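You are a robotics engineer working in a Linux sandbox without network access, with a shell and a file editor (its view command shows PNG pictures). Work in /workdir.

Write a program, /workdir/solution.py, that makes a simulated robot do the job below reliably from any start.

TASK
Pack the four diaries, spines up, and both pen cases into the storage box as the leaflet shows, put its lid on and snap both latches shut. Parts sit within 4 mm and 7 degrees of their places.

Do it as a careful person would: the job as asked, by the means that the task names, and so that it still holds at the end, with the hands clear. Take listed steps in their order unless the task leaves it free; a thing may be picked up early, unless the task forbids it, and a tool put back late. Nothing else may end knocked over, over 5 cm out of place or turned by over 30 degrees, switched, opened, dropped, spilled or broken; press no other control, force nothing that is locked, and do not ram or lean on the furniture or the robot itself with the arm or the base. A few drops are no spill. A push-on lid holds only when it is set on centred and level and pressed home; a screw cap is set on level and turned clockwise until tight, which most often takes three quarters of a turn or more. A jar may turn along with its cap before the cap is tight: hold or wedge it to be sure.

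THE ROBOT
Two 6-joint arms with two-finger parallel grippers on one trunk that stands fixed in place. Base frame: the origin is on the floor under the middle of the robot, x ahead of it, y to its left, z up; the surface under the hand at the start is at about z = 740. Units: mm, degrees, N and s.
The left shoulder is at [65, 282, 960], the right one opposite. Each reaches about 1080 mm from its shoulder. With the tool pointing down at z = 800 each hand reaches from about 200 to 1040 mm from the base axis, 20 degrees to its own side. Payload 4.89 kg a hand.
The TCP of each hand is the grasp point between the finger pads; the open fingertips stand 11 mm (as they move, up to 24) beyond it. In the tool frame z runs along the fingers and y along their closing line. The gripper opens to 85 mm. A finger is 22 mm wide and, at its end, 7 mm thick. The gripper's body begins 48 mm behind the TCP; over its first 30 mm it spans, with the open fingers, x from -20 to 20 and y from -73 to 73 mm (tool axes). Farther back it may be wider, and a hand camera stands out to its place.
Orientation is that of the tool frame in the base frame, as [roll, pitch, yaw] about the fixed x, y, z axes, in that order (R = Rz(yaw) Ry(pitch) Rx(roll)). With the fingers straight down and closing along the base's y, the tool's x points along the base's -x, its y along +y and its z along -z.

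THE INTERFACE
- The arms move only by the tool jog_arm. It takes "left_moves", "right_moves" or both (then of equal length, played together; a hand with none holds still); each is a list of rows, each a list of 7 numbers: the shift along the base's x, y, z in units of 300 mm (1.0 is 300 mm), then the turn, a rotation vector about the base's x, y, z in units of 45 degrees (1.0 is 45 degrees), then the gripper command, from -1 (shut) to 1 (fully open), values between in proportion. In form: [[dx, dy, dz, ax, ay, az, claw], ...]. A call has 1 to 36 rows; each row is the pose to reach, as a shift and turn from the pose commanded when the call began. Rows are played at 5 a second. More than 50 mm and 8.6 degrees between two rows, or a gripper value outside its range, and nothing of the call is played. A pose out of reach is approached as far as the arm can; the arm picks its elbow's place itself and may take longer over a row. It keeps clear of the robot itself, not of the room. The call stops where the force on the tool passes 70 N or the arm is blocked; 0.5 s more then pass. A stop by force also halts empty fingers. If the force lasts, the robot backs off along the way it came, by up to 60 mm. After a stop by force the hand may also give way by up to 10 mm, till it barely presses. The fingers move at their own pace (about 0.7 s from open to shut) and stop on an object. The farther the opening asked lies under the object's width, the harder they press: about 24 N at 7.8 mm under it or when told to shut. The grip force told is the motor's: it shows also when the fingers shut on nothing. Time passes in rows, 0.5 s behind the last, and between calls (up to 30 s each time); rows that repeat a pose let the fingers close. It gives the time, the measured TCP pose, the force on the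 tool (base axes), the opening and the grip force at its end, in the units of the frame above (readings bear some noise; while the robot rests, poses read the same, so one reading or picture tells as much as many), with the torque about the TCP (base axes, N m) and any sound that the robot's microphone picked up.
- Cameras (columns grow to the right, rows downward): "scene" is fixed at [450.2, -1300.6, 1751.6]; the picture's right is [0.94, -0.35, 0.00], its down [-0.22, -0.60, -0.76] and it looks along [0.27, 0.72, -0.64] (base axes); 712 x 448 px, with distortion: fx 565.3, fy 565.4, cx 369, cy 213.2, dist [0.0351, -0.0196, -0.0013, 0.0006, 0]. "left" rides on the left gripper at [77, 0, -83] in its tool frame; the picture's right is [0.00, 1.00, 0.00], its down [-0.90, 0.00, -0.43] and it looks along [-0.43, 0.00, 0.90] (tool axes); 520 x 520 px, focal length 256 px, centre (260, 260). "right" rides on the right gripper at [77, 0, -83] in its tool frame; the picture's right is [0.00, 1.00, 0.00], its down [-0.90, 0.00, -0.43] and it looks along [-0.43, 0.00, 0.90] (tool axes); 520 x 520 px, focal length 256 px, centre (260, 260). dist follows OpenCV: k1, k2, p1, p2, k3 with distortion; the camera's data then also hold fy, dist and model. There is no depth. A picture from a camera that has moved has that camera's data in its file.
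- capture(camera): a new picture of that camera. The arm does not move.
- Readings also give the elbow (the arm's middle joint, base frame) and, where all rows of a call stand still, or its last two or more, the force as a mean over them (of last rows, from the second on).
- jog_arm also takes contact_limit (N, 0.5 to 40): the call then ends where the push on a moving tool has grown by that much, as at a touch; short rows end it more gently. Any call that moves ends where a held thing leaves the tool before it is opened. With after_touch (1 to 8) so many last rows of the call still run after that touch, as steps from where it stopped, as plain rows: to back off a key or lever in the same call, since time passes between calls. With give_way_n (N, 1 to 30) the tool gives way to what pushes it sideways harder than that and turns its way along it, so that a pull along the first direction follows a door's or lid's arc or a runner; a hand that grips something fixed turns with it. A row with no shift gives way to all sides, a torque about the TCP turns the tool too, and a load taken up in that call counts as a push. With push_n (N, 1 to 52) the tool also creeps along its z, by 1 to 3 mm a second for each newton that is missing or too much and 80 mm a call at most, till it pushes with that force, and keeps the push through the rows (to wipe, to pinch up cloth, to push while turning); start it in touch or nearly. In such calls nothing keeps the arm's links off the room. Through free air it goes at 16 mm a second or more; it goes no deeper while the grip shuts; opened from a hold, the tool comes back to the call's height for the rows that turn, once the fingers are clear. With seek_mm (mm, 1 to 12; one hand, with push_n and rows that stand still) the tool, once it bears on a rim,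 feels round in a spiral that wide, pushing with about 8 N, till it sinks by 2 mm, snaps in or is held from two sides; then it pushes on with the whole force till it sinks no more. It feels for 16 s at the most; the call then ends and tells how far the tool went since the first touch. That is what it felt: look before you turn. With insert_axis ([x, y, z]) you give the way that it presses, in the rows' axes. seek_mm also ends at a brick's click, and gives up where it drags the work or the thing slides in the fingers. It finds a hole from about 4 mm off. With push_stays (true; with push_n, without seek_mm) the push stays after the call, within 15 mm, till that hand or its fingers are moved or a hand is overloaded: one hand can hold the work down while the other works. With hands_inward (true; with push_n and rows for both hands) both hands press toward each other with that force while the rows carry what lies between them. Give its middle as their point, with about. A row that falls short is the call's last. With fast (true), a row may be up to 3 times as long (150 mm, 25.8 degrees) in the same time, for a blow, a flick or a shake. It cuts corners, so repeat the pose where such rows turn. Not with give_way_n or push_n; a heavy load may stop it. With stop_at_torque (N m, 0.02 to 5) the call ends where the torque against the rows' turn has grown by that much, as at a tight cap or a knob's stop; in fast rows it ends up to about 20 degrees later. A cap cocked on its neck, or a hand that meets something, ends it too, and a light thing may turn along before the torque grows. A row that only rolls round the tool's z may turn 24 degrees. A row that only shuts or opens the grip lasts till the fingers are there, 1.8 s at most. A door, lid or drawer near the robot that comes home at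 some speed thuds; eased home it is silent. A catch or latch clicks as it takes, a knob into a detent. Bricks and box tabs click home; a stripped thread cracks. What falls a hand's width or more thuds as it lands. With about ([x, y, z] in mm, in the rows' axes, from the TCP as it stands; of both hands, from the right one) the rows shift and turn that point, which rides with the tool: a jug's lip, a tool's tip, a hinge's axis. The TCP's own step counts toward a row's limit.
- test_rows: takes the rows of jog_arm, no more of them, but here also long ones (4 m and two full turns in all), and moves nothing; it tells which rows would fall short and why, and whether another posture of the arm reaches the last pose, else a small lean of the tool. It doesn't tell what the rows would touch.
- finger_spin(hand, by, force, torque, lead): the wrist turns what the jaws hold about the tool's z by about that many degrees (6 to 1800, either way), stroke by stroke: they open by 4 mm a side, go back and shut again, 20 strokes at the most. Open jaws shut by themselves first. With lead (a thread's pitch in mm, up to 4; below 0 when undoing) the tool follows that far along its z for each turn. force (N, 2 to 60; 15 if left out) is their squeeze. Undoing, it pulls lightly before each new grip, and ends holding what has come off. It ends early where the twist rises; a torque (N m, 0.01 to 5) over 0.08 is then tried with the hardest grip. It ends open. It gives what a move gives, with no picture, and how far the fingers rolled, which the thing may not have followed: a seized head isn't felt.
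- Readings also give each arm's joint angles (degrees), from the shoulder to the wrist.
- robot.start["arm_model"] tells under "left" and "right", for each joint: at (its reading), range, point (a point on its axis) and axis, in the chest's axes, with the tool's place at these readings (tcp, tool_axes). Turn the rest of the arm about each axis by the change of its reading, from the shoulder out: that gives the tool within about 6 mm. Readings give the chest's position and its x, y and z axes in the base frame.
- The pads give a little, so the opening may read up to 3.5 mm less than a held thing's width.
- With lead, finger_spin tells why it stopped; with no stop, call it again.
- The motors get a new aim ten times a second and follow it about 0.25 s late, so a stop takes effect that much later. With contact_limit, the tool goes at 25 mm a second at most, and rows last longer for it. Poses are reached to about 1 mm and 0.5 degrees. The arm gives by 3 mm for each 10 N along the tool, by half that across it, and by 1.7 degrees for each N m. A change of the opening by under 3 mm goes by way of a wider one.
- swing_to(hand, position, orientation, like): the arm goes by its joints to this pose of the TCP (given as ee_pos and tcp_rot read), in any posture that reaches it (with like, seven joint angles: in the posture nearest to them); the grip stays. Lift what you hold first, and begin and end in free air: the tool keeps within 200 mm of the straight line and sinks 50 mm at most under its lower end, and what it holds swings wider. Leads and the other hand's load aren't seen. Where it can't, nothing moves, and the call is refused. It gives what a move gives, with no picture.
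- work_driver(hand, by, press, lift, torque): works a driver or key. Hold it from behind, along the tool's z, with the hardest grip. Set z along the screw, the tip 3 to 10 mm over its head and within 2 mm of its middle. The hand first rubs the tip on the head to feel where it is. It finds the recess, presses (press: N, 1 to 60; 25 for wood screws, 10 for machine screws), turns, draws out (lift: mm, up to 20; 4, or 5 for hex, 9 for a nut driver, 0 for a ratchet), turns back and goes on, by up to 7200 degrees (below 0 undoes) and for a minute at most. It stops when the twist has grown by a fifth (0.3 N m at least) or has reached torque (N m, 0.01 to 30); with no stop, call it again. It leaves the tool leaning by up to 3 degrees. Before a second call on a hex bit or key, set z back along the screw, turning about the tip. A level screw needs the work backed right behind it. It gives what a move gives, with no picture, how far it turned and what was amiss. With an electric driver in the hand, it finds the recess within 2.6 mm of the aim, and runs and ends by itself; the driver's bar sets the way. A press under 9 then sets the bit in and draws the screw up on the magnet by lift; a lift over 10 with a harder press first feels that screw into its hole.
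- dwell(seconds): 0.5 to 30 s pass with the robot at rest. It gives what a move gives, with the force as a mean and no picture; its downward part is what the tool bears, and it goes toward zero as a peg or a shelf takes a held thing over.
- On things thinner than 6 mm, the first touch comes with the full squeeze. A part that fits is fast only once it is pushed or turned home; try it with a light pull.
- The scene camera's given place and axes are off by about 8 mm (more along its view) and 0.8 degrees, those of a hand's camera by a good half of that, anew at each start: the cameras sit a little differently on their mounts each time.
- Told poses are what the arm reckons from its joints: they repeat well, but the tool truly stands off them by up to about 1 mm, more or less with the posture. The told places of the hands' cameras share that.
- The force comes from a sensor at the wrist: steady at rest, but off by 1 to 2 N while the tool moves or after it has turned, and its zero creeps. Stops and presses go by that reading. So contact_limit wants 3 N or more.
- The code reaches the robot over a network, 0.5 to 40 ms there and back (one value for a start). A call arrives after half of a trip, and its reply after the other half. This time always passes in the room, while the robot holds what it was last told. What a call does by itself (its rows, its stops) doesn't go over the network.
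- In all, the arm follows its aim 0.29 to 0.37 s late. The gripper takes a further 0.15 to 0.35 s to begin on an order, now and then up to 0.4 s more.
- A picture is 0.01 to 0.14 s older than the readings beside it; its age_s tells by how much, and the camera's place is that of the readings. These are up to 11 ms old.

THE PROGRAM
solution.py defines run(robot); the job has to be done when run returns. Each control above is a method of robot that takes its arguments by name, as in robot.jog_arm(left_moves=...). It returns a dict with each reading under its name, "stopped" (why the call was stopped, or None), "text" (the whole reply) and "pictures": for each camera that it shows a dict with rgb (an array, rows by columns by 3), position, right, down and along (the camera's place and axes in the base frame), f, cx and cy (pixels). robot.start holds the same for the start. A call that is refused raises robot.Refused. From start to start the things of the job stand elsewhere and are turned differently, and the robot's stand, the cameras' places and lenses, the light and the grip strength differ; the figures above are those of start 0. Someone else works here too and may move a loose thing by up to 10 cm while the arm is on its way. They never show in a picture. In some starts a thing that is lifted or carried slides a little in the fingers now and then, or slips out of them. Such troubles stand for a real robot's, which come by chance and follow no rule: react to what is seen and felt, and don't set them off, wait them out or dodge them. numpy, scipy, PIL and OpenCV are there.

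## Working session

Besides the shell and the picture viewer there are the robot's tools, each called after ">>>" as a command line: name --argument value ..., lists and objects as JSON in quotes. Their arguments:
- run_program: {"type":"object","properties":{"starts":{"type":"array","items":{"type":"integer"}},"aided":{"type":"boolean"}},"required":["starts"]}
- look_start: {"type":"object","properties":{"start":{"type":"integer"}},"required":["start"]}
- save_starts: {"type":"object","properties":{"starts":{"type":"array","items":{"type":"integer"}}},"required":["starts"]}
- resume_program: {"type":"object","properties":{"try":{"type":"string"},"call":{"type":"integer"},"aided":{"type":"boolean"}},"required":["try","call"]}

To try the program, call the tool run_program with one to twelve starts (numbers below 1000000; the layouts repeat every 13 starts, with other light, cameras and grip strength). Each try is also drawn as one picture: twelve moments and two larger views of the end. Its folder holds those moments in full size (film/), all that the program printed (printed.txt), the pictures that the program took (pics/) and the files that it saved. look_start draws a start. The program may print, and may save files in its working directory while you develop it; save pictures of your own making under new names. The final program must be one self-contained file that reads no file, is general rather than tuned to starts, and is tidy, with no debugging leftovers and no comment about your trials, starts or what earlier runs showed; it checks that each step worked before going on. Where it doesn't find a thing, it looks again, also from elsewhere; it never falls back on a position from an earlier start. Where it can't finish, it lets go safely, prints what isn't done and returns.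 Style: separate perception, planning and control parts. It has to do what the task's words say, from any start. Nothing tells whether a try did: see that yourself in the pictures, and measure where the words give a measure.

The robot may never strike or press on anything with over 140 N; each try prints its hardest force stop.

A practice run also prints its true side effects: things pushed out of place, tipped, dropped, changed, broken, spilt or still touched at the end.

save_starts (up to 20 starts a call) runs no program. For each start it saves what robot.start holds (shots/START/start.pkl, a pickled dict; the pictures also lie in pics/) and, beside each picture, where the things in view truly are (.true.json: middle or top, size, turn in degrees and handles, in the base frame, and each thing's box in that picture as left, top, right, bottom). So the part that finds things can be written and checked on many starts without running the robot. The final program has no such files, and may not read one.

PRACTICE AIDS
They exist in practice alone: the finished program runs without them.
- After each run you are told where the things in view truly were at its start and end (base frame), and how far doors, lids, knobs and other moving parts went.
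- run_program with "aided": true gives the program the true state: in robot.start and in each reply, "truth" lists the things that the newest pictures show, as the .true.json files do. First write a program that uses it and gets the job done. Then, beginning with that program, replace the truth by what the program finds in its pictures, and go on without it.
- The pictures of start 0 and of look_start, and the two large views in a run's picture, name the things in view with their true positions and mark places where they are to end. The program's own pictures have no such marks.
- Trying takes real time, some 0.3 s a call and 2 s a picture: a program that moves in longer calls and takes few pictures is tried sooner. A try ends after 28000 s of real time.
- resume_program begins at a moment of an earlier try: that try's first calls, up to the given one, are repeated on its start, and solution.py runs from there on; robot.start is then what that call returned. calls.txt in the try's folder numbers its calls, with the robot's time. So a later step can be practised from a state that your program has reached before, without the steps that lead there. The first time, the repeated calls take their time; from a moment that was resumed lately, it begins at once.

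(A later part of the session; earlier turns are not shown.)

```bash
cd /workdir; sed -n 1,480p solution.py
```

```text
"""Packs four diaries and two pen cases into the storage box, puts the lid on and latches it.

Perception fits outlines of the known things to the hand cameras' pictures, planning chooses
grasps and paths within the arms' reach, and control carries them out and checks each step.
Lengths are in mm and angles in degrees; a pose is a 4 x 4 matrix in the base frame.
"""
import functools
import itertools
import math
from dataclasses import dataclass, field, replace

import cv2
import numpy as np
from scipy.ndimage import gaussian_filter1d, map_coordinates
from scipy.spatial.transform import Rotation, Slerp

# ======================================================================================
# The things of the job
# ======================================================================================

TABLE = 740.0
TABLE_FRONT = 630.0             # the box's foot is never dragged nearer than this


@dataclass(frozen=True)
class Thing:
    """Something to carry. Its frame lies in the middle of its underside, with z up.

    For a diary, x runs from the front cover to the back and y along the spine; for the lid,
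    y runs along the handle. So the fingers always close along x.
    """
    name: str
    size: tuple
    grip: float                 # width between the fingers
    weight: float               # N
    hue: float | None = None    # of the top face; None for white
    slot: float = 0.0           # place along the box's x


DIARY, PEN_CASE = (28.0, 170.0, 124.0), (18.0, 170.0, 120.0)
ROUNDING = 4.0                  # of a part's edges
SPINE = 11.0                    # how far a spine's colour reaches down a diary's end

# The leaflet's steps 2 to 4, two parts to a step, the one at the box's end first. The box's x
# runs from the wide slots to the narrow ones, and the diaries' backs face that way.
PARTS = (
    Thing("blue diary", DIARY, 28.0, 3.9, 217.0, -110.0),
    Thing("pink diary", DIARY, 28.0, 3.9, 338.0, -62.0),
    Thing("purple diary", DIARY, 28.0, 3.9, 272.0, -14.0),
    Thing("white diary", DIARY, 28.0, 3.9, None, 34.0),
    Thing("yellow pen case", PEN_CASE, 18.0, 1.4, 49.0, 115.0),
    Thing("green pen case", PEN_CASE, 18.0, 1.4, 118.0, 77.0),
)
LID = Thing("lid", (246.0, 332.0, 17.0), 20.0, 1.7)

# Heights above the table, or above the lid's underside for its handle.
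RACK_FLOOR, RACK_PEGS = 10.0, 44.0
BOX_FLOOR, BOX_RIBS, BOX_RIM, LID_SEAT = 4.0, 50.0, 165.3, 152.0
HANDLE_FOOT, HANDLE_TOP, HANDLE_REACH = 17.0, 39.0, 63.0

# The box's three beads as rounded rectangles: half length, half width, radius, height.
FOOT_BEAD = (132.5, 90.6, 18.4, 2.0)
FLANGE_BEAD = (159.5, 116.8, 37.0, 151.5)
TOP_BEAD = (149.6, 106.4, 29.2, 163.8)
RIBS, RIB_ROW = (-86.0, -38.0, 10.0, 58.0, 96.0), 48.0

HINGE = (169.5, 144.3)          # a latch's hinge: distance from the box's middle, height
LATCH_HALF = 42.0
LATCH_FACE = [(2.5, 0, z) for z in range(8, 25, 2)] + [(8.0, 0, 24.5)]    # ends at its thumb tab

FINGERTIP = 24.0                # beyond the TCP, with the fingers nearly shut
CAMERA = np.array([77.0, 0.0, -83.0])


class Trouble(Exception):
    """A step did not work out; the message says what was seen or felt."""


# ======================================================================================
# Geometry
# ======================================================================================

DOWN = np.diag([-1.0, 1.0, -1.0, 1.0])
inv = np.linalg.inv


def frame(x=0.0, y=0.0, z=0.0, roll=0.0, tilt=0.0, yaw=0.0):
    """Poses from shifts and turns about the fixed x, y and z; the arguments broadcast."""
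    values = np.stack(np.broadcast_arrays(x, y, z, roll, tilt, yaw), axis=-1).astype(float)
    flat = values.reshape(-1, 6)
    poses = np.tile(np.eye(4), (len(flat), 1, 1))
    poses[:, :3, :3] = Rotation.from_euler("xyz", flat[:, 3:], degrees=True).as_matrix()
    poses[:, :3, 3] = flat[:, :3]
    return poses.reshape(values.shape[:-1] + (4, 4))


def transform(poses, points):
    return np.asarray(points) @ np.swapaxes(poses[..., :3, :3], -1, -2) + poses[..., None, :3, 3]


def combinations(*axes):
    """All combinations of the given values, one array for each argument."""
    return np.array(list(itertools.product(*axes)), float).T


def heading(pose):
    return math.degrees(math.atan2(pose[1, 0], pose[0, 0]))


def slant(pose):
    return math.degrees(math.acos(np.clip(pose[2, 2], -1.0, 1.0)))


def apart(a, b):
    """Distance and angle between two poses."""
    turn = Rotation.from_matrix(b[:3, :3] @ a[:3, :3].T)
    return np.linalg.norm(b[:3, 3] - a[:3, 3]), math.degrees(turn.magnitude())


def close(a, b, distance, angle):
    shift, turn = apart(a, b)
    return shift <= distance and turn <= angle


def facing(pose, other):
    """The pose or its half turn, whichever points its x more like the other's."""
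    return pose if pose[:3, 0] @ other[:3, 0] >= 0 else pose @ frame(yaw=180)


def blend(a, b, step, turn, long_way=False):
    """Poses after a up to b, turning about the vertical either way round and tipping the rest."""
    _, _, sine, cosine = Rotation.from_matrix(b[:3, :3] @ a[:3, :3].T).as_quat()
    spin = (math.degrees(2 * math.atan2(sine, cosine)) + 180) % 360 - 180
    rest = Rotation.from_matrix((frame(yaw=-spin) @ b)[:3, :3] @ a[:3, :3].T).as_rotvec()
    if long_way:
        spin -= math.copysign(360, spin)
    shift = b[:3, 3] - a[:3, 3]
    angle = math.hypot(spin, math.degrees(np.linalg.norm(rest)))
    count = max(1, math.ceil(np.linalg.norm(shift) / step), math.ceil(angle / turn))
    share = np.arange(1, count + 1) / count
    poses = frame(yaw=spin * share)
    poses[:, :3, :3] @= Rotation.from_rotvec(share[:, None] * rest).as_matrix() @ a[:3, :3]
    poses[:, :3, 3] = a[:3, 3] + share[:, None] * shift
    return poses


def gripper_balls(opening):
    """Balls (x, y, z, radius in the tool frame) that fill the gripper at this opening."""
    pad = opening / 2
    tip = math.sqrt(57.5**2 - (pad - 5.7)**2) - 33.0
    inner, outer = np.array([pad + 7.5, tip - 44.5]), np.array([pad + 25.5, tip - 51.0])
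    pivot = np.array([30.6, -83.5])
    span = np.linalg.norm(outer - pivot)
    swing = (math.atan2(*(outer - pivot)[::-1])
             - math.acos((31.7**2 + span**2 - 47.7**2) / (2 * 31.7 * span)))
    crank = pivot + 31.7 * np.array([math.cos(swing), math.sin(swing)])
    quarter = [(7.5, pad + 3.7, tip - back, 3.7) for back in (3.7, 13, 23, 33)]
    quarter += [(4.0, pad + 9.5, tip - back, 4.0) for back in (13, 22, 31)]
    quarter += [(13.5, *point, 6.0) for point in np.linspace(inner, (13.2, -77.5), 3)]
    quarter += [(7.5, pad + out, tip - back, 6.0) for out, back in ((13.5, 42.0), (19.5, 46.0))]
    quarter += [(7.5, *(outer + share * (crank - outer)), 6.0)
                for share in (0, 0.1, 0.2, 0.3, 0.45, 0.7, 1)]
    fingers = [(sx * x, sy * y, z, r) for x, y, z, r in quarter for sx in (1, -1) for sy in (1, -1)]
    body = [(0, 18, -85, 22), (0, -18, -85, 22), (0, 0, -112, 38), (0, 0, -145, 40),
            (0, 0, -190, 44), (86, 0, -98, 23), (-43, 0, -82, 19), (-43, 0, -104, 19)]
    return np.array(fingers + body, float)


def solid(thing, pose):
    """A thing as a block: the pose of its middle and its half sizes."""
    half = np.array(thing.size) / 2
    return pose @ frame(z=half[2]), half


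def block_points(thing):
    """Points all along a thing's edges, in its frame."""
    x, y, z = thing.size
    axes = [np.linspace(a, b, 2 + int((b - a) // 15))
            for a, b in ((-x / 2, x / 2), (-y / 2, y / 2), (0, z))]
    points = combinations(*axes).T
    outermost = (points == points.min(axis=0)) | (points == points.max(axis=0))
    return points[outermost.sum(axis=1) >= 2]


def stands_in(slot, pose, across=6, along=16, above=8, turn=4):
    """Whether a part at this pose is in the slot, within these bounds."""
    offset = inv(slot) @ facing(pose, slot)
    return (np.abs(offset[:3, 3]) < (across, along, above)).all() and abs(heading(offset)) < turn


@dataclass(frozen=True)
class Spot:
    """Where a thing can be set down: a thing's home in the box, or the place it was found at."""
    owner: Thing
    in_box: bool
    turn: float = 0.0


@dataclass
class Scene:
    """Where things were last seen. What a hand holds is not among the places."""
    box: np.ndarray | None = None
    places: dict = field(default_factory=dict)
    stands: dict = field(default_factory=dict)      # the rack's slots and the lid's first place
    shut: frozenset = frozenset()                   # the box's ends (1, -1) whose latch is shut
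    lost_over: dict = field(default_factory=dict)   # the spot at which a missing thing last was

    def without(self, thing):
        return replace(self, places={t: p for t, p in self.places.items() if t != thing})

    def with_box(self, box):
        """The scene with the box, and what is in or on it, at another pose."""
        shift = box @ inv(self.box)
        return replace(self, box=box, places={thing: shift @ pose if self.in_box(pose) else pose
                                              for thing, pose in self.places.items()})

    def packed(self):
        return replace(self, places={thing: self.home(thing) for thing in (*PARTS, LID)})

    def record(self, thing, pose):
        """Notes a pose. Where a thing was first found is its stand; closer looks refine that.

        An outline looks the same after a half turn, so the thing is taken to face as it did
        before; in the rack the parts stand with their fronts toward the robot.
        """
        pose = self.places[thing] = facing(pose, self.places.get(thing, np.eye(4)))
        stand = self.stands.get(thing, pose)
        if not self.in_box(pose) and (thing is LID or stands_in(stand, pose)):
            self.stands[thing] = pose

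    def follow_rack(self, parts):
        """Moves the rack's slots if these parts, which stood in their own, have all moved alike."""
        if len(parts) > 1:
            shift = self.places[parts[0]] @ inv(self.stands[parts[0]])
            if all(stands_in(shift @ self.stands[part], self.places[part]) for part in parts):
                for part in self.stands.keys() - {LID}:
                    self.stands[part] = shift @ self.stands[part]

    def in_box(self, pose):
        return bool((np.abs((inv(self.box) @ pose)[:2, 3]) < TOP_BEAD[:2]).all())

    def lid_is_on(self):
        return LID in self.places and self.in_box(self.places[LID])

    def is_home(self, thing, within):
        pose, home = self.places[thing], self.home(thing)
        return close(home, facing(pose, home) if thing is LID else pose, within, 3)

    def home(self, thing):
        return self.box @ (frame(z=LID_SEAT, yaw=90) if thing is LID
                           else frame(x=thing.slot, z=BOX_FLOOR))

    def at(self, spot):
        pose = self.home(spot.owner) if spot.in_box else self.stands[spot.owner]
        return pose @ frame(yaw=spot.turn)

    def hinge(self, end):
        """A latch's frame: x outward, y along the hinge."""
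        return self.box @ frame(yaw=90 - 90 * end) @ frame(x=HINGE[0], z=HINGE[1])

    def blocks(self):
        """All that is opaque; the box itself is clear."""
        blocks = [solid(thing, pose) for thing, pose in self.places.items()]
        blocks += [(pose @ frame(z=RACK_PEGS / 2 - RACK_FLOOR), np.array([27, 65, RACK_PEGS / 2]))
                   for thing, pose in self.stands.items() if thing is not LID]
        if self.box is not None:
            rise = 13 if self.lid_is_on() else 0        # an open latch may stand up by then
            blocks += [(self.hinge(end) @ frame(x=14, z=rise - 7),
                        np.array([17, LATCH_HALF, rise + 9])) for end in {1, -1} - self.shut]
        return blocks


# ======================================================================================
# Perception: fitting outlines to pictures
# ======================================================================================

# How far a fit may move a pose, by the arguments of frame().
FLAT = dict(x=10, y=10, yaw=10)
ASKEW = dict(x=10, y=10, z=10, roll=3, yaw=10)
FREE = dict(x=10, y=10, z=10, roll=10, tilt=10, yaw=10)
IN_FINGERS = dict(x=0.3, y=8, z=8, roll=8, yaw=0.1)

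THIN_FROM = 230.0               # seen from nearer, the box's beads look too wide for thin lines


def told_mount(picture, tool):
    """The camera's pose in the tool frame, as the robot tells it."""
    camera = np.eye(4)
    camera[:3] = np.column_stack([picture[key] for key in ("right", "down", "along", "position")])
    return inv(tool) @ camera


class View:
    """A hand camera's picture, balanced so that its typical grey is (1, 1, 1)."""

    def __init__(self, picture, mount, tool, opening):
        self.mount, self.tool = mount, tool
        self.focal, self.centre = picture["f"], np.array([picture["cx"], picture["cy"]]) - 0.5
        rgb = np.asarray(picture["rgb"], np.float32) + 4
        self.open = self.beside_gripper(rgb.shape[:2], opening)
        pixels = rgb[self.open][::7]
        cast = np.median(pixels / pixels.mean(axis=1, keepdims=True), axis=0)
        self.colour = rgb / (cast * np.median(pixels))
        self.grey = np.log(self.colour.mean(axis=2))

    @property
    def camera(self):
        return self.tool @ self.mount

    def project(self, points):
        local = transform(inv(self.camera), points)
        return local[..., :2] / np.maximum(local[..., 2:], 1.0) * self.focal + self.centre

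    def beside_gripper(self, shape, opening):
        """The pixels that show neither the gripper nor the picture's border."""
        mask = np.zeros(shape, np.uint8)
        body = self.project(transform(self.tool, [(19, 0, -49)]))[0, 1]
        mask[4:min(int(body), shape[0] - 4), 4:-4] = 1
        balls = gripper_balls(opening)
        corners = combinations((-1, 1), (-1, 1), (-1, 1)).T
        for sign in (1, -1):
            finger = balls[(sign * balls[:, 1] > 0) & (balls[:, 3] < 10), None]
            hull = (finger[..., :3] + (finger[..., 3:] + 1) * corners).reshape(-1, 3)
            pixels = self.project(transform(self.tool, hull)).astype(np.int32)
            cv2.fillConvexPoly(mask, cv2.convexHull(pixels), 0)
        return mask > 0

    def sample(self, image, points):
        pixels = self.project(points)
        return map_coordinates(image, [pixels[..., 1], pixels[..., 0]], float, order=1)

    def shows(self, points, blocks=()):
        """Which points are in the picture, hidden neither by the gripper nor by a block."""
        seen = self.sample(self.open, points) > 0.99
        for pose, half in blocks:
            eye = (inv(pose) @ self.camera)[:3, 3]
            rays = transform(inv(pose), points) - eye + 1e-9
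            crossings = np.sort([(-half - 1 - eye) / rays, (half + 1 - eye) / rays], axis=0)
            enters, leaves = crossings[0].max(axis=-1), crossings[1].min(axis=-1)
            seen &= (enters > leaves) | (enters > 1) | (leaves < 0)
        return seen

    def likeness(self, hue):
        """How much of a hue each pixel holds; for None, how white it is."""
        angles = np.radians((hue or 0) - np.array([0, 120, 240], np.float32))
        along, across = self.colour @ np.cos(angles), self.colour @ np.sin(angles)
        if hue is None:
            return np.maximum(self.colour.mean(axis=2) - 2 * np.hypot(along, across) - 0.6, 0)
        return np.maximum(along - 1.2 * np.abs(across), 0)


@dataclass
class Outline:
    """Points on a thing's lines, in its frame: thin bright lines, or else edges that have
    their bright side to the left of the tangent as seen from above."""
    points: np.ndarray
    tangents: np.ndarray
    thin: bool = False

    def __add__(self, other):
        return Outline(np.vstack([self.points, other.points]),
                       np.vstack([self.tangents, other.tangents]), self.thin)

    def __getitem__(self, chosen):
        return Outline(self.points[chosen], self.tangents[chosen], self.thin)

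    def lowered(self, drop):
        return Outline(self.points - np.multiply.outer(drop, (0, 0, 1)), self.tangents, self.thin)

    def bulged(self, eye, radius):
        """Where edges rounded about these lines turn away from the eye."""
        normals = np.cross(self.tangents, eye - self.points)
        normals /= np.linalg.norm(normals, axis=1, keepdims=True)
        return Outline(self.points + radius * normals, self.tangents)

    def thinned(self, eye, count):
        """So many of its evenly spaced points, picked to look evenly spaced from the eye."""
        rays = self.points - eye
        lengths = np.linalg.norm(np.cross(self.tangents, rays), axis=1) / np.vecdot(rays, rays)
        lengths = np.cumsum(lengths * (1 + np.abs(self.tangents[:, 0])))    # short ends count twice
        return self[np.searchsorted(lengths, (np.arange(count) + 0.5) / count * lengths[-1])]

    def fronting(self, eye):
        """Which points of a top's outline have the side face under them turned to the eye."""
        return np.vecdot(eye - self.points, np.cross(self.tangents, (0, 0, 1))) > 0


def rounded_rectangle(a, b, radius, height, counts, thin=False):
    """An outline with so many points on each side along x, each side along y and each corner."""
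    along_x, along_y, arc = ((np.arange(count) + 0.5) / max(count, 1) for count in counts)
    half = [((a - radius) * (2 * t - 1), -b, 0.0) for t in along_x]
    half += [(a, (b - radius) * (2 * t - 1), math.pi / 2) for t in along_y]
    half += [(a - radius + radius * math.sin(turn), side * (b - radius) - radius * math.cos(turn),
              turn) for side in (-1, 1) for turn in (arc + (side > 0)) * math.pi / 2]
    x, y, turn = np.array(half + [(-x, -y, turn + math.pi) for x, y, turn in half]).T
    return Outline(np.column_stack([x, y, 0 * x + height]),
                   np.column_stack([np.cos(turn), np.sin(turn), 0 * x]), thin)


def line_strengths(view, image, plane, cells, cell, thin):
    """For 16 directions, how clearly a line runs through each cell of a grid on the plane."""
    axis = (np.arange(-2 * cells, 2 * cells + 2) - 0.5) * cell / 2
    grid = transform(plane, np.dstack(np.meshgrid(axis, axis, 0.0)))
    pixels = view.project(grid).astype(np.float32)
    flat = cv2.remap(image.astype(np.float32), pixels, None, cv2.INTER_LINEAR,
                     borderMode=cv2.BORDER_REPLICATE)
    seen = cv2.remap(view.open.astype(np.float32), pixels, None, cv2.INTER_NEAREST)
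    dy, dx = np.gradient(cv2.GaussianBlur(flat, (0, 0), 0.9))
    (dyy, dxy), dxx = np.gradient(dy), np.gradient(dx, axis=1)
    strengths = []
    for turn in np.arange(16) * math.pi / 8:
        nx, ny = -math.sin(turn), math.cos(turn)
        if thin:
            across = nx * nx * dxx + 2 * nx * ny * dxy + ny * ny * dyy
            strength = (-across - np.abs(dxx + dyy - across)) / 0.02
        else:
            strength = (nx * dx + ny * dy - np.abs(ny * dx - nx * dy)) / 0.06
        strength = cv2.dilate(np.tanh(np.maximum(strength, 0)) * seen, np.ones((3, 3)))
        strengths.append(cv2.resize(strength, None, fx=0.5, fy=0.5, interpolation=cv2.INTER_AREA))
    return strengths


def search(view, image, outline, around, reach, swing, count=3):
    """The poses, shifted and turned in the plane of around, at which the outline matches best."""
    cell, step = (4.0, 3.0) if reach > 40 else (2.0, 1.5)
    span = int(reach / cell)
    rim = int(np.linalg.norm(outline.points[:, :2], axis=1).max() / cell) + 1
    strengths = {z: line_strengths(view, image, around @ frame(z=z), span + rim, cell, outline.thin)
                 for z in np.unique(outline.points[:, 2])}
    yaws = np.arange(-swing, swing + 0.1, step)
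    scores = np.zeros((len(yaws), 2 * span + 1, 2 * span + 1), np.float32)
    directions = np.degrees(np.arctan2(outline.tangents[:, 1], outline.tangents[:, 0]))
    for yaw, score in zip(yaws, scores):
        corners = np.round(transform(frame(yaw=yaw), outline.points) / cell).astype(int) + rim
        sectors = np.round((directions + yaw) / 22.5).astype(int) % 16
        for (x, y, _), z, sector in zip(corners, outline.points[:, 2], sectors):
            score += strengths[z][sector][y:y + len(score), x:x + len(score)]
    best, poses = scores.max(axis=0), []
    for _ in range(count):
        y, x = np.unravel_index(best.argmax(), best.shape)
        poses.append(around @ frame((x - span) * cell, (y - span) * cell,
                                    yaw=yaws[scores[:, y, x].argmax()]))
        cv2.circle(best, (int(x), int(y)), 4, 0, -1)
    return poses


@dataclass
class Marks:
    """Where a picture shows the lines of an outline."""
    view: View
    points: np.ndarray
    pixels: np.ndarray
    across: np.ndarray
    sought: int

    def misses(self, pose):
        return np.vecdot(self.view.project(transform(pose, self.points)) - self.pixels, self.across)


def trace(view, image, outline, pose, window, blocks):
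    """Looks for the outline's lines within so many pixels of where this pose puts them.

    In a colour image any change of colour counts as an edge.
    """
    outline = outline[view.shows(transform(pose, outline.points), blocks)]
    pixels = view.project(transform(pose, outline.points))
    along = view.project(transform(pose, outline.points + outline.tangents)) - pixels
    along /= np.linalg.norm(along, axis=1, keepdims=True)
    depths = transform(inv(view.camera) @ pose, outline.points)[:, 2:]
    zoom = np.maximum(THIN_FROM / depths, 1) if outline.thin else np.ones_like(depths)
    across = along[:, ::-1] * (1, -1) * zoom
    steps = np.arange(-window - 4, window + 4.01, 0.25)
    strip = (pixels[:, None, None] + across[:, None, None] * steps[:, None, None]
             + along[:, None, None] * np.arange(-2, 3)[:, None])
    profiles = np.array([
        map_coordinates(channel, [strip[..., 1], strip[..., 0]], float, order=1, mode="nearest")
        for channel in np.moveaxis(np.atleast_3d(image), 2, 0)]).mean(axis=3)
    if outline.thin:
        response = -gaussian_filter1d(profiles[0], 4.8, order=2, truncate=6) * 16 / 0.012
    else:
```

```bash
cd /workdir; sed -n 480,960p solution.py
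```

```text
    else:
        slopes = gaussian_filter1d(profiles, 4.0, order=1) * 4 / 0.025
        response = slopes[0] if image.ndim == 2 else np.linalg.norm(slopes, axis=0)
    response[:, np.abs(steps) > window] = 0
    offsets = steps[np.argmax(response * (1 - 0.4 * (steps / window)**2), axis=1)]
    found = (response.max(axis=1) > 1) & (np.abs(offsets) < window)
    return Marks(view, outline.points[found], (pixels + across * offsets[:, None])[found],
                 (across / zoom**2)[found], len(found))


@dataclass
class Fit:
    pose: np.ndarray
    support: float              # share of the lines in sight that were found in their place
    found: int
    doubt: float                # mm or degrees for one pixel of noise, in the worst direction

    def good(self, support=0.6, found=25, doubt=1.5):
        return self.support >= support and self.found >= found and self.doubt <= doubt

    def score(self):
        return self.found * self.support


def nudge(free, values):
    return frame(**dict(zip(free, values)))


def robust_step(misses, spread, scale):
    """The values that bring most of misses(values) to zero, and how doubtful the worst one is.

    spread tells how large each value is likely to be; scale, which misses count as outliers.
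    """
    start = misses(np.zeros(len(spread)))
    slopes = np.column_stack([misses(0.1 * unit) - start for unit in np.eye(len(spread))]) / 0.1
    values = np.zeros(len(spread))
    for wide in np.geomspace(8, 1, 10):
        weighted = slopes.T / (1 + ((start + slopes @ values) / (wide * scale))**2)
        covariance = inv(weighted @ slopes + np.diag(1.0 / np.square(spread)))
        values = -covariance @ weighted @ start
    return values, math.sqrt(covariance.diagonal().max())


def fit(tracer, pose, free, windows=(4, 2.5, 2)):
    """Refines a pose; tracer(pose, window) gives the marks of one or more pictures."""
    def misses(values):
        moved = pose @ nudge(free, values)
        return np.concatenate([m.misses(moved) for m in marks])

    for window in windows:
        marks = tracer(pose, window)
        values, doubt = robust_step(misses, list(free.values()), window / 5)
        pose = pose @ nudge(free, values)
    found = int((np.abs(misses(())) < 1.0).sum())
    return Fit(pose, found / max(sum(m.sought for m in marks), 1), found, doubt)


# ======================================================================================
# Perception: the box, the parts and the lid
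# ======================================================================================

BOX_OUTLINE = (rounded_rectangle(*FOOT_BEAD, (20, 14, 3), thin=True)
               + rounded_rectangle(*FLANGE_BEAD, (16, 12, 4), thin=True)
               + rounded_rectangle(*TOP_BEAD, (16, 12, 4), thin=True))


def below(view, height):
    """A level frame at this height in the middle of what the view shows."""
    eye, way = view.camera[:3, 3], view.tool[:3, :3] @ (-0.14, 0, 1)
    return frame(*(eye + way * (height - eye[2]) / way[2]))


def best_fit(tracer, poses, free, windows=(4, 2.5, 2)):
    return max((fit(tracer, pose, free, windows) for pose in poses), key=Fit.score)


def box_tracer(view, blocks=()):
    return lambda pose, window: [trace(view, view.grey, BOX_OUTLINE, pose, window, blocks)]


def sight_box(view, around=None):
    """The box, near a pose or anywhere, as it seems to a camera that is not yet calibrated."""
    if around is None:
        poses = search(view, view.grey, BOX_OUTLINE[::2], below(view, TABLE), 400, 90, 2)
    else:
        poses = [around, *search(view, view.grey, BOX_OUTLINE, around, 24, 6, 1)]
    poses = [pose @ frame(z=height) for pose in poses for height in (-8, 0, 8)]
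    return best_fit(box_tracer(view), poses, FREE, (7, 5, 3, 2, 2))


def find_box(view, blocks, around):
    """The box's pose, or None. It takes clearer lines to believe that it has moved."""
    tracer = box_tracer(view, blocks)
    stayed = fit(tracer, around, FLAT)
    still = close(stayed.pose, around, 4, 1.5)
    if still and stayed.good(0.88, 25):
        return stayed.pose
    moved = best_fit(tracer, search(view, view.grey, BOX_OUTLINE, around, 24, 6, 1)
                     + search(view, view.grey, BOX_OUTLINE, around, 160, 48), FLAT)
    if moved.good(0.8, 40) and moved.score() > stayed.score():
        return moved.pose
    if still and stayed.good(0.6, 20) and stayed.support > moved.support - 0.1:
        return stayed.pose
    return None


def calibrate(views, box):
    """Finds how a camera sits on its hand from its views of the box, and corrects its mount.

    Returns the box's pose and, for each view, by how many pixels it typically misses that pose.
    """
    def misses(values):
        mount[:] = before @ frame(*values[3:])
        return np.concatenate([m.misses(box @ nudge(FLAT, values[:3])) for m in marks.values()])

    mount, marks = views[0].mount, {}
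    for view in views + views:
        alone = sight_box(view, box)
        if alone.good(0.7, 60):
            marks[view] = trace(view, view.grey, BOX_OUTLINE, alone.pose, 2, ())
            before = mount.copy()
            values, _ = robust_step(misses, (20, 20, 5, 3, 3, 6, 0.4, 0.4, 0.4), 0.6)
            mount[:] = before @ frame(*values[3:])
            box = box @ nudge(FLAT, values[:3])
    return box, [np.median(np.abs(marks[view].misses(box))) if view in marks else math.inf
                 for view in views]


def rib_contrast(views, box):
    """How much brighter the ribs' tops are than their places in a box turned half round."""
    tops = combinations(RIBS, (-RIB_ROW - 4, -RIB_ROW + 4, RIB_ROW - 4, RIB_ROW + 4), [BOX_RIBS]).T
    contrasts = []
    for view in views:
        here, there = (transform(pose, tops) for pose in (box, box @ frame(yaw=180)))
        contrast = view.sample(view.grey, here) - view.sample(view.grey, there)
        contrasts += list(contrast[view.shows(here) & view.shows(there)])
    return np.mean(contrasts)


@functools.cache
def top_outline(thing, inset=0.0, spacing=5.0):
    if thing is LID:
        return rounded_rectangle(122.4, 165.4, 40.3, 13.1, (14, 20, 3))
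    x, y, z = thing.size
    counts = [round((length - 2 * ROUNDING) / spacing) for length in (x, y)]
    return rounded_rectangle(x / 2 - inset, y / 2 - inset, ROUNDING - inset, z - ROUNDING,
                             (*counts, 0))


@functools.cache
def handle_outline():
    """The edges of the lid's dark, arched strap."""
    reach, foot, arch = 65.3, 14.5, 23.5
    t, across = np.linspace(-0.92, 0.92, 18), np.linspace(-6, 6, 5)
    points = np.vstack([
        np.column_stack([10.3 + 0 * t, reach * t, foot + arch * (1 - 0.85 * t**2 - 0.15 * t**4)]),
        combinations(across, [reach], [foot]).T])
    tangents = np.vstack([np.column_stack([0 * t, 0 * t - 1, 2 * arch / reach * t]),
                          np.tile((1, 0, 0), (len(across), 1))])
    return Outline(points, tangents) + Outline(points * (-1, -1, 1), tangents * (-1, -1, 1))


def image_of(view, thing):
    return view.colour.mean(axis=2) if thing is LID else view.likeness(thing.hue)


def outline_from(thing, eye):
    """The edges that bound the thing's colour when it is seen from this point in its frame."""
    top, (x, y, z) = top_outline(thing, ROUNDING, 1.0), thing.size
    fronting = top.fronting(eye)
    if thing is LID:
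        return top[~fronting] + handle_outline()
    outline = top[~fronting].bulged(eye, ROUNDING)
    end = top[fronting & (np.abs(top.tangents[:, 0]) > 0.5)]
    if abs(eye[1]) < y / 2 + 2:
        return (outline + end.bulged(eye, ROUNDING)).thinned(eye, 80)
    outline += end.lowered((SPINE if thing.size == DIARY else z - ROUNDING) - ROUNDING).bulged(
        eye, ROUNDING)
    for side in (1, -1):
        if side * eye[0] < x / 2 and (thing.size == PEN_CASE or thing.hue is None):
            radius = ROUNDING if thing.size == PEN_CASE else 0.0
            corner = np.array([side, np.sign(eye[1])]) * (x / 2 - radius, y / 2 - radius)
            points = combinations(*corner[:, None], np.arange(40, z - 6)).T
            tangents = np.tile((0, 0, -np.sign(corner.prod())), (len(points), 1))
            outline += Outline(points, tangents).bulged(eye, radius)
    return outline.thinned(eye, 80)


def tracer_of(thing, views, images, blocks):
    def tracer(pose, window):
        return [trace(view, image, outline_from(thing, (inv(pose) @ view.camera)[:3, 3]), pose,
                      window, blocks) for view, image in zip(views, images)]
    return tracer


def filled(view, thing, pose, blocks):
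    """Whether the thing's colour fills its top at this pose."""
    x, y, z = thing.size
    points = transform(pose, combinations((-x / 4, x / 4), np.linspace(-0.45, 0.45, 12) * y, [z]).T)
    values = view.sample(image_of(view, thing), points)[view.shows(points, blocks)]
    return len(values) > 0 and np.percentile(values, 20) > (0.4 if thing.hue is None else 0.15)


def fit_thing(view, thing, blocks, around, reach, swing, free=FLAT):
    image = image_of(view, thing)
    poses = search(view, image, top_outline(thing), around, reach, swing)
    return best_fit(tracer_of(thing, [view], [image], blocks), [around, *poses], free)


def find_thing(view, thing, blocks, around, reach=16, swing=6):
    """The pose of a part or the lid, in the plane of around and near it, or None."""
    result = fit_thing(view, thing, blocks, around, reach, swing)
    seen = result.good(0.72, 26) and filled(view, thing, result.pose, blocks)
    return result.pose if seen else None


def find_anywhere(view, thing, scene):
    """A part or the lid wherever it stands in the view: in or on the box, or beside it."""
    for height in (0.0, LID_SEAT) if thing is LID else (RACK_FLOOR, BOX_FLOOR):
        pose = find_thing(view, thing, (), below(view, TABLE + height), 400, 90)
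        if pose is not None and scene.in_box(pose) == (height in (LID_SEAT, BOX_FLOOR)):
            return pose
    return None


def find_askew(view, thing, spot):
    """The pose of a thing that fell near this spot and may have stuck higher up, or None.

    Of a part only the spine is made out, not how far the rest leans.
    """
    results = [fit_thing(view, thing, (), spot @ frame(z=height), 100, 24,
                         FREE if thing is LID else ASKEW) for height in (-16, 0, 16, 32, 48)]
    result = max(results, key=Fit.score)
    seen = result.good(0.7, 30, 5) and filled(view, thing, result.pose, ())
    return result.pose if seen else None


def find_in_hand(views, thing, tool, grip):
    """How the held thing sits in the fingers now, as a grip, or None if that can't be made out.

    It can only have sunk or swung between the pads, and most likely it has done neither.
    """
    def change(result):
        moved = inv(expected @ pads) @ result.pose @ pads
        return np.array([2 * moved[1, 3], moved[2, 3], slant(moved)])

    white = thing is not LID and thing.hue is None
    images = [np.log(view.colour) if white else image_of(view, thing) for view in views]
    tracer, expected = tracer_of(thing, views, images, ()), tool @ inv(grip)
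    free, pads = FREE if thing is LID else IN_FINGERS, frame(*grip[:3, 3] + 14 * grip[:3, 2])
    results = [fit(tracer, expected, free)]
    if results[0].support < 0.92:
        z, roll = combinations((0, -5, -11), (0, -4, 4, -9, 9, -15, 15, -22, 22))
        results += [fit(tracer, pose, free, (7, 5, 2.5, 2))
                    for pose in expected @ pads @ frame(z=z, roll=roll) @ inv(pads)]
    result = max(results, key=lambda result: result.support * min(result.found / 40, 1)
                 - 0.006 * np.linalg.norm(change(result)))
    if not result.good(0.6, 25, 6):
        return None
    if thing is LID:
        return inv(result.pose) @ tool
    if (np.abs(change(result)) < (4, 2.5, 2.5)).all():
        return grip
    slid = inv(expected) @ result.pose
    roll = math.degrees(math.atan2(slid[2, 1], slid[2, 2]))
    return inv(frame(0, slid[1, 3], slid[2, 3], roll)) @ grip


def latch_is_shut(view, hinge):
    """Whether the latch's beige lip shows on the white lid's border."""
    warmth = (view.colour[..., 0] - view.colour[..., 2]) / view.colour.mean(axis=2)
    lip, lid = (transform(hinge, combinations([inward], range(-32, 33, 4), [22.5]).T)
                for inward in (-8.5, -32))
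    contrast = np.median(view.sample(warmth, lip) - view.sample(warmth, lid))
    return view.shows(lip).all() and contrast > 0.06


# ======================================================================================
# Planning: the arms and what is in their way
# ======================================================================================

SIDES = {"left": 1.0, "right": -1.0}
UPPER_ARM, FOREARM, WRIST_ASIDE, WRIST_AHEAD, WRIST_TO_TCP = 425.0, 392.0, 134.0, 100.0, 242.1
ROOM_LEFT = 550.0               # the arms stay on this side of the left shoulder's column


def arm_root(side):
    return np.array([60.0, 420.0 * SIDES[side], 960.0])


@dataclass
class Posture:
    slack: np.ndarray           # mm left till the arm is stretched; below 0 if out of range
    spin: np.ndarray            # the last joint's angle
    links: np.ndarray           # points in the wrist and the forearm


def posture(side, tools):
    """The arm's posture, elbow up, for each of the tool poses."""
    sign, root, axis = SIDES[side], arm_root(side), tools[..., :3, 2]
    wrist = tools[..., :3, 3] - WRIST_TO_TCP * axis - root
    radius = np.maximum(np.hypot(wrist[..., 0], wrist[..., 1]), WRIST_ASIDE)
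    bearing = np.arctan2(wrist[..., 1], wrist[..., 0]) + sign * np.arcsin(WRIST_ASIDE / radius)
    ahead = np.stack([np.cos(bearing), np.sin(bearing), 0 * bearing], axis=-1)
    aside = np.stack([-np.sin(bearing), np.cos(bearing), 0 * bearing], axis=-1)
    link = np.cross(axis, aside)
    squareness = np.linalg.norm(link, axis=-1)
    link /= np.maximum(squareness, 1e-9)[..., None]
    knuckle = wrist - WRIST_AHEAD * link
    out, up = np.vecdot(knuckle, ahead), knuckle[..., 2]
    span = np.hypot(out, up)
    bend = np.arccos(np.clip((span**2 - UPPER_ARM**2 - FOREARM**2) / (2 * UPPER_ARM * FOREARM),
                             -1, 1))
    lift = np.arctan2(out, up) - np.arctan2(FOREARM * np.sin(bend),
                                            UPPER_ARM + FOREARM * np.cos(bend))
    nod = np.degrees(lift + bend - np.arctan2(-link[..., 2], np.vecdot(link, ahead)))
    spin = sign * np.degrees(np.arctan2(-np.vecdot(tools[..., :3, 1], link),
                                        -np.vecdot(tools[..., :3, 0], link)))
    in_range = ((np.abs(spin) < 170) & (nod > -60) & (nod < 265) & (np.degrees(bend) < 150)
                & (squareness > 0.35))
    vertical = np.array([0.0, 0.0, 1.0])
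    end = out[..., None] * ahead + up[..., None] * vertical
    elbow = UPPER_ARM * (np.sin(lift)[..., None] * ahead + np.cos(lift)[..., None] * vertical)
    links = np.stack([wrist, knuckle, end, 0.7 * end + 0.3 * elbow], axis=-2) + root
    slack = UPPER_ARM + FOREARM - span
    return Posture(np.where(in_range, slack, np.minimum(slack, -50.0)), spin, links)


def clearance(scene, points):
    """Distance from each point to the nearest thing."""
    def outside(excess):
        return np.linalg.norm(np.maximum(excess, 0), axis=-1) + np.minimum(excess.max(axis=-1), 0)

    flat = points.reshape(-1, 3)
    gaps = [flat[:, 2] - TABLE, ROOM_LEFT - flat[:, 1]]
    gaps += [outside(np.abs(transform(inv(pose), flat)) - half) for pose, half in scene.blocks()]
    if LID in scene.places:
        local = transform(inv(scene.places[LID] @ frame(z=HANDLE_TOP - 12)), flat)
        gaps.append(outside(np.abs(local) - (LID.grip / 2, HANDLE_REACH, 12)))
    if scene.box is not None:
        local = transform(inv(scene.box), flat)
        plan, height = np.abs(local[:, :2]), local[:, 2]
        share = np.clip(height / TOP_BEAD[3], 0, 1)[:, None]
        bead = (1 - share) * FOOT_BEAD + share * TOP_BEAD
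        wall = outside(plan - bead[:, :2] + bead[:, 2:3]) - bead[:, 2]
        gaps.append(np.hypot(wall, np.maximum(height - TOP_BEAD[3], 0)) - 1.6)
        gaps.append(np.hypot(np.maximum(np.abs(wall - 7) - 5, 0), height - FLANGE_BEAD[3]) - 2)
    return np.min(gaps, axis=0).reshape(points.shape[:-1])


def gripper_room(scene, tools, opening):
    balls = gripper_balls(opening)
    return (clearance(scene, transform(tools, balls[:, :3])) - balls[:, 3]).min(axis=-1)


def reachable(scene, side, tools, slack=4.0):
    arm = posture(side, tools)
    return (arm.slack > slack) & (clearance(scene, arm.links).min(axis=-1) > 65)


def passable(scene, side, tools, opening, load):
    """Whether the arm can follow these poses; load holds points that ride with the tool."""
    arm = posture(side, tools)
    if arm.slack.min() < min(0.5, arm.slack[0]) or np.abs(np.diff(arm.spin)).max() > 90:
        return False
    rooms = [gripper_room(scene, tools, opening), clearance(scene, arm.links).min(axis=-1) - 53]
    if load is not None:
        rooms.append(clearance(scene, transform(tools, load)).min(axis=-1))
    return all(room.min() >= min(12.0, room[0] - 1, room[-1] - 1) for room in rooms)


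def toward_root(side, point):
    way = (arm_root(side) - point) * (1, 1, 0)
    return way / np.linalg.norm(way)


def raised(side, tool, pivot, height):
    """The tool lifted by this height and tipped back about the pivot as the reach demands."""
    axis = np.cross((0, 0, 1), toward_root(side, pivot))
    tips = np.tile(frame(*pivot) @ frame(z=height), (32, 1, 1))
    tips[:, :3, :3] = Rotation.from_rotvec(np.arange(32)[:, None] * axis, True).as_matrix()
    tools = tips @ frame(*-pivot) @ tool
    return tools[np.argmax(np.minimum(posture(side, tools).slack, 7.0))]


def hovering(side, tool, height):
    return raised(side, tool, tool[:3, 3] + FINGERTIP * tool[:3, 2], height)


def transit(scene, side, start, goal, opening, load=None):
    """Legs of close-set poses that lead through free air from start to goal, or None."""
    def drawn_in(tool, back, up):
        return frame(*(back * toward_root(side, tool[:3, 3]) + (0, 0, up))) @ tool

    level = max(start[2, 3], goal[2, 3])
    for back, up in ((0, None), (0, 0), (40, 30), (100, 30), (60, 110), (180, 60), (260, 160)):
        a, b = (tool if up is None else drawn_in(tool, back, level + up - tool[2, 3])
                for tool in (start, goal))
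        for long_way in (False, True):
            legs = [blend(start, a, 10, 4), blend(a, b, 10, 4, long_way), blend(b, goal, 10, 4)]
            if passable(scene, side, np.concatenate([[start], *legs]), opening, load):
                return legs
    return None


def parking(side):
    return frame(420, 310 * SIDES[side], 1090) @ DOWN


def route(scene, side, start, goal, opening, load=None):
    """Like transit, but by way of the parking place where there is no shorter way."""
    for stops in ((start, goal), (start, parking(side), goal)):
        parts = [transit(scene, side, a, b, opening, load) for a, b in itertools.pairwise(stops)]
        if all(parts):
            return list(itertools.chain(*parts))
    return None


def viewpoint(scene, side, target, distance, turn=0.0, slope=0.0):
    """A tool pose whose camera looks at the target from above, as steeply as the arm can.

    turn spins the camera about its line of sight; slope is that line's least angle to the vertical.
    """
    back = toward_root(side, target)
    bearing = math.degrees(math.atan2(-back[1], -back[0]))
    tools = (frame(*target, tilt=-np.arange(slope, 66, 3), yaw=bearing)
             @ frame(z=distance, yaw=turn) @ frame(tilt=8) @ DOWN @ frame(*-CAMERA))
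    usable = reachable(scene, side, tools, 12.0) & (gripper_room(scene, tools, 85) > 25)
    return tools[np.argmax(usable)] if usable.any() else None


# ======================================================================================
# Planning: grasps, carries and latch strokes
# ======================================================================================

CARRY_HEIGHT = TABLE + BOX_RIM + 18     # of a carried thing's lowest point
SLOT_PLAY = 6.0                         # how far a part can be tipped in its slot


def grips_of(thing):
    """Tool poses in the thing's frame, and what each costs in safety."""
    if thing is LID:
        lean, tilt, flip = combinations(range(-30, 31, 5), (0, -4, 4, -8, 8), (-90, 90))
        tips = frame(z=HANDLE_FOOT + 1 + 0.2 * np.abs(lean) + 0.3 * np.abs(tilt), roll=lean,
                     tilt=tilt)
        cost = np.abs(lean) / 15 + np.abs(tilt) / 2
    else:
        shifts = np.array([0, -1, 1, -2, 2]) * (10 if thing.weight > 2 else 20)
        leans = (0, -7, 7, -14, 14, -21, 21, -29, 29, -37, 37, -45, 45)
        firm = combinations(leans, shifts, (26, 21, 16), (-90, 90))
        pinches = combinations(leans[:7], shifts[:3], (7,), (-90, 90))      # for close by a wall
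        lean, shift, depth, flip = np.hstack([firm, pinches])
        camera_low = lean * np.sign(flip)
        tips = frame(y=shift, z=thing.size[2] - depth, roll=lean)
        cost = (lean / 22)**2 + (shift * thing.weight / 55)**2 + ((26 - depth) / 5.5)**2
        cost += np.maximum(camera_low - 8, 0) / 10
        cost[(depth > 36 - 19.5 * np.tan(np.radians(np.abs(lean)))) | (camera_low > 22)] = np.inf
    grips = tips @ frame(yaw=flip) @ DOWN @ frame(z=-FINGERTIP)
    return grips[np.isfinite(cost)], cost[np.isfinite(cost)]


@dataclass(frozen=True)
class Dock:
    """How a thing is held at its place: tipped within the slot's play and raised a little."""
    tilt: float
    rise: float
    spare: float                # the open fingers' width beyond the thing's

    def offset(self, thing):
        tilt = np.clip(self.tilt, -SLOT_PLAY, SLOT_PLAY)
        edge = thing.size[0] / 2 * abs(math.sin(math.radians(tilt)))
        return frame(z=20 + edge + self.rise, tilt=tilt) @ frame(z=-20)

    def meeting(self, place, grips):
        """The tipped tool with its fingertips round the thing, which still stands upright."""
        tools = place @ frame(tilt=self.tilt) @ grips
        tip = (0, 0, FINGERTIP, 1)
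        tools[..., 3] += place @ grips @ tip - tools @ tip
        return tools
```

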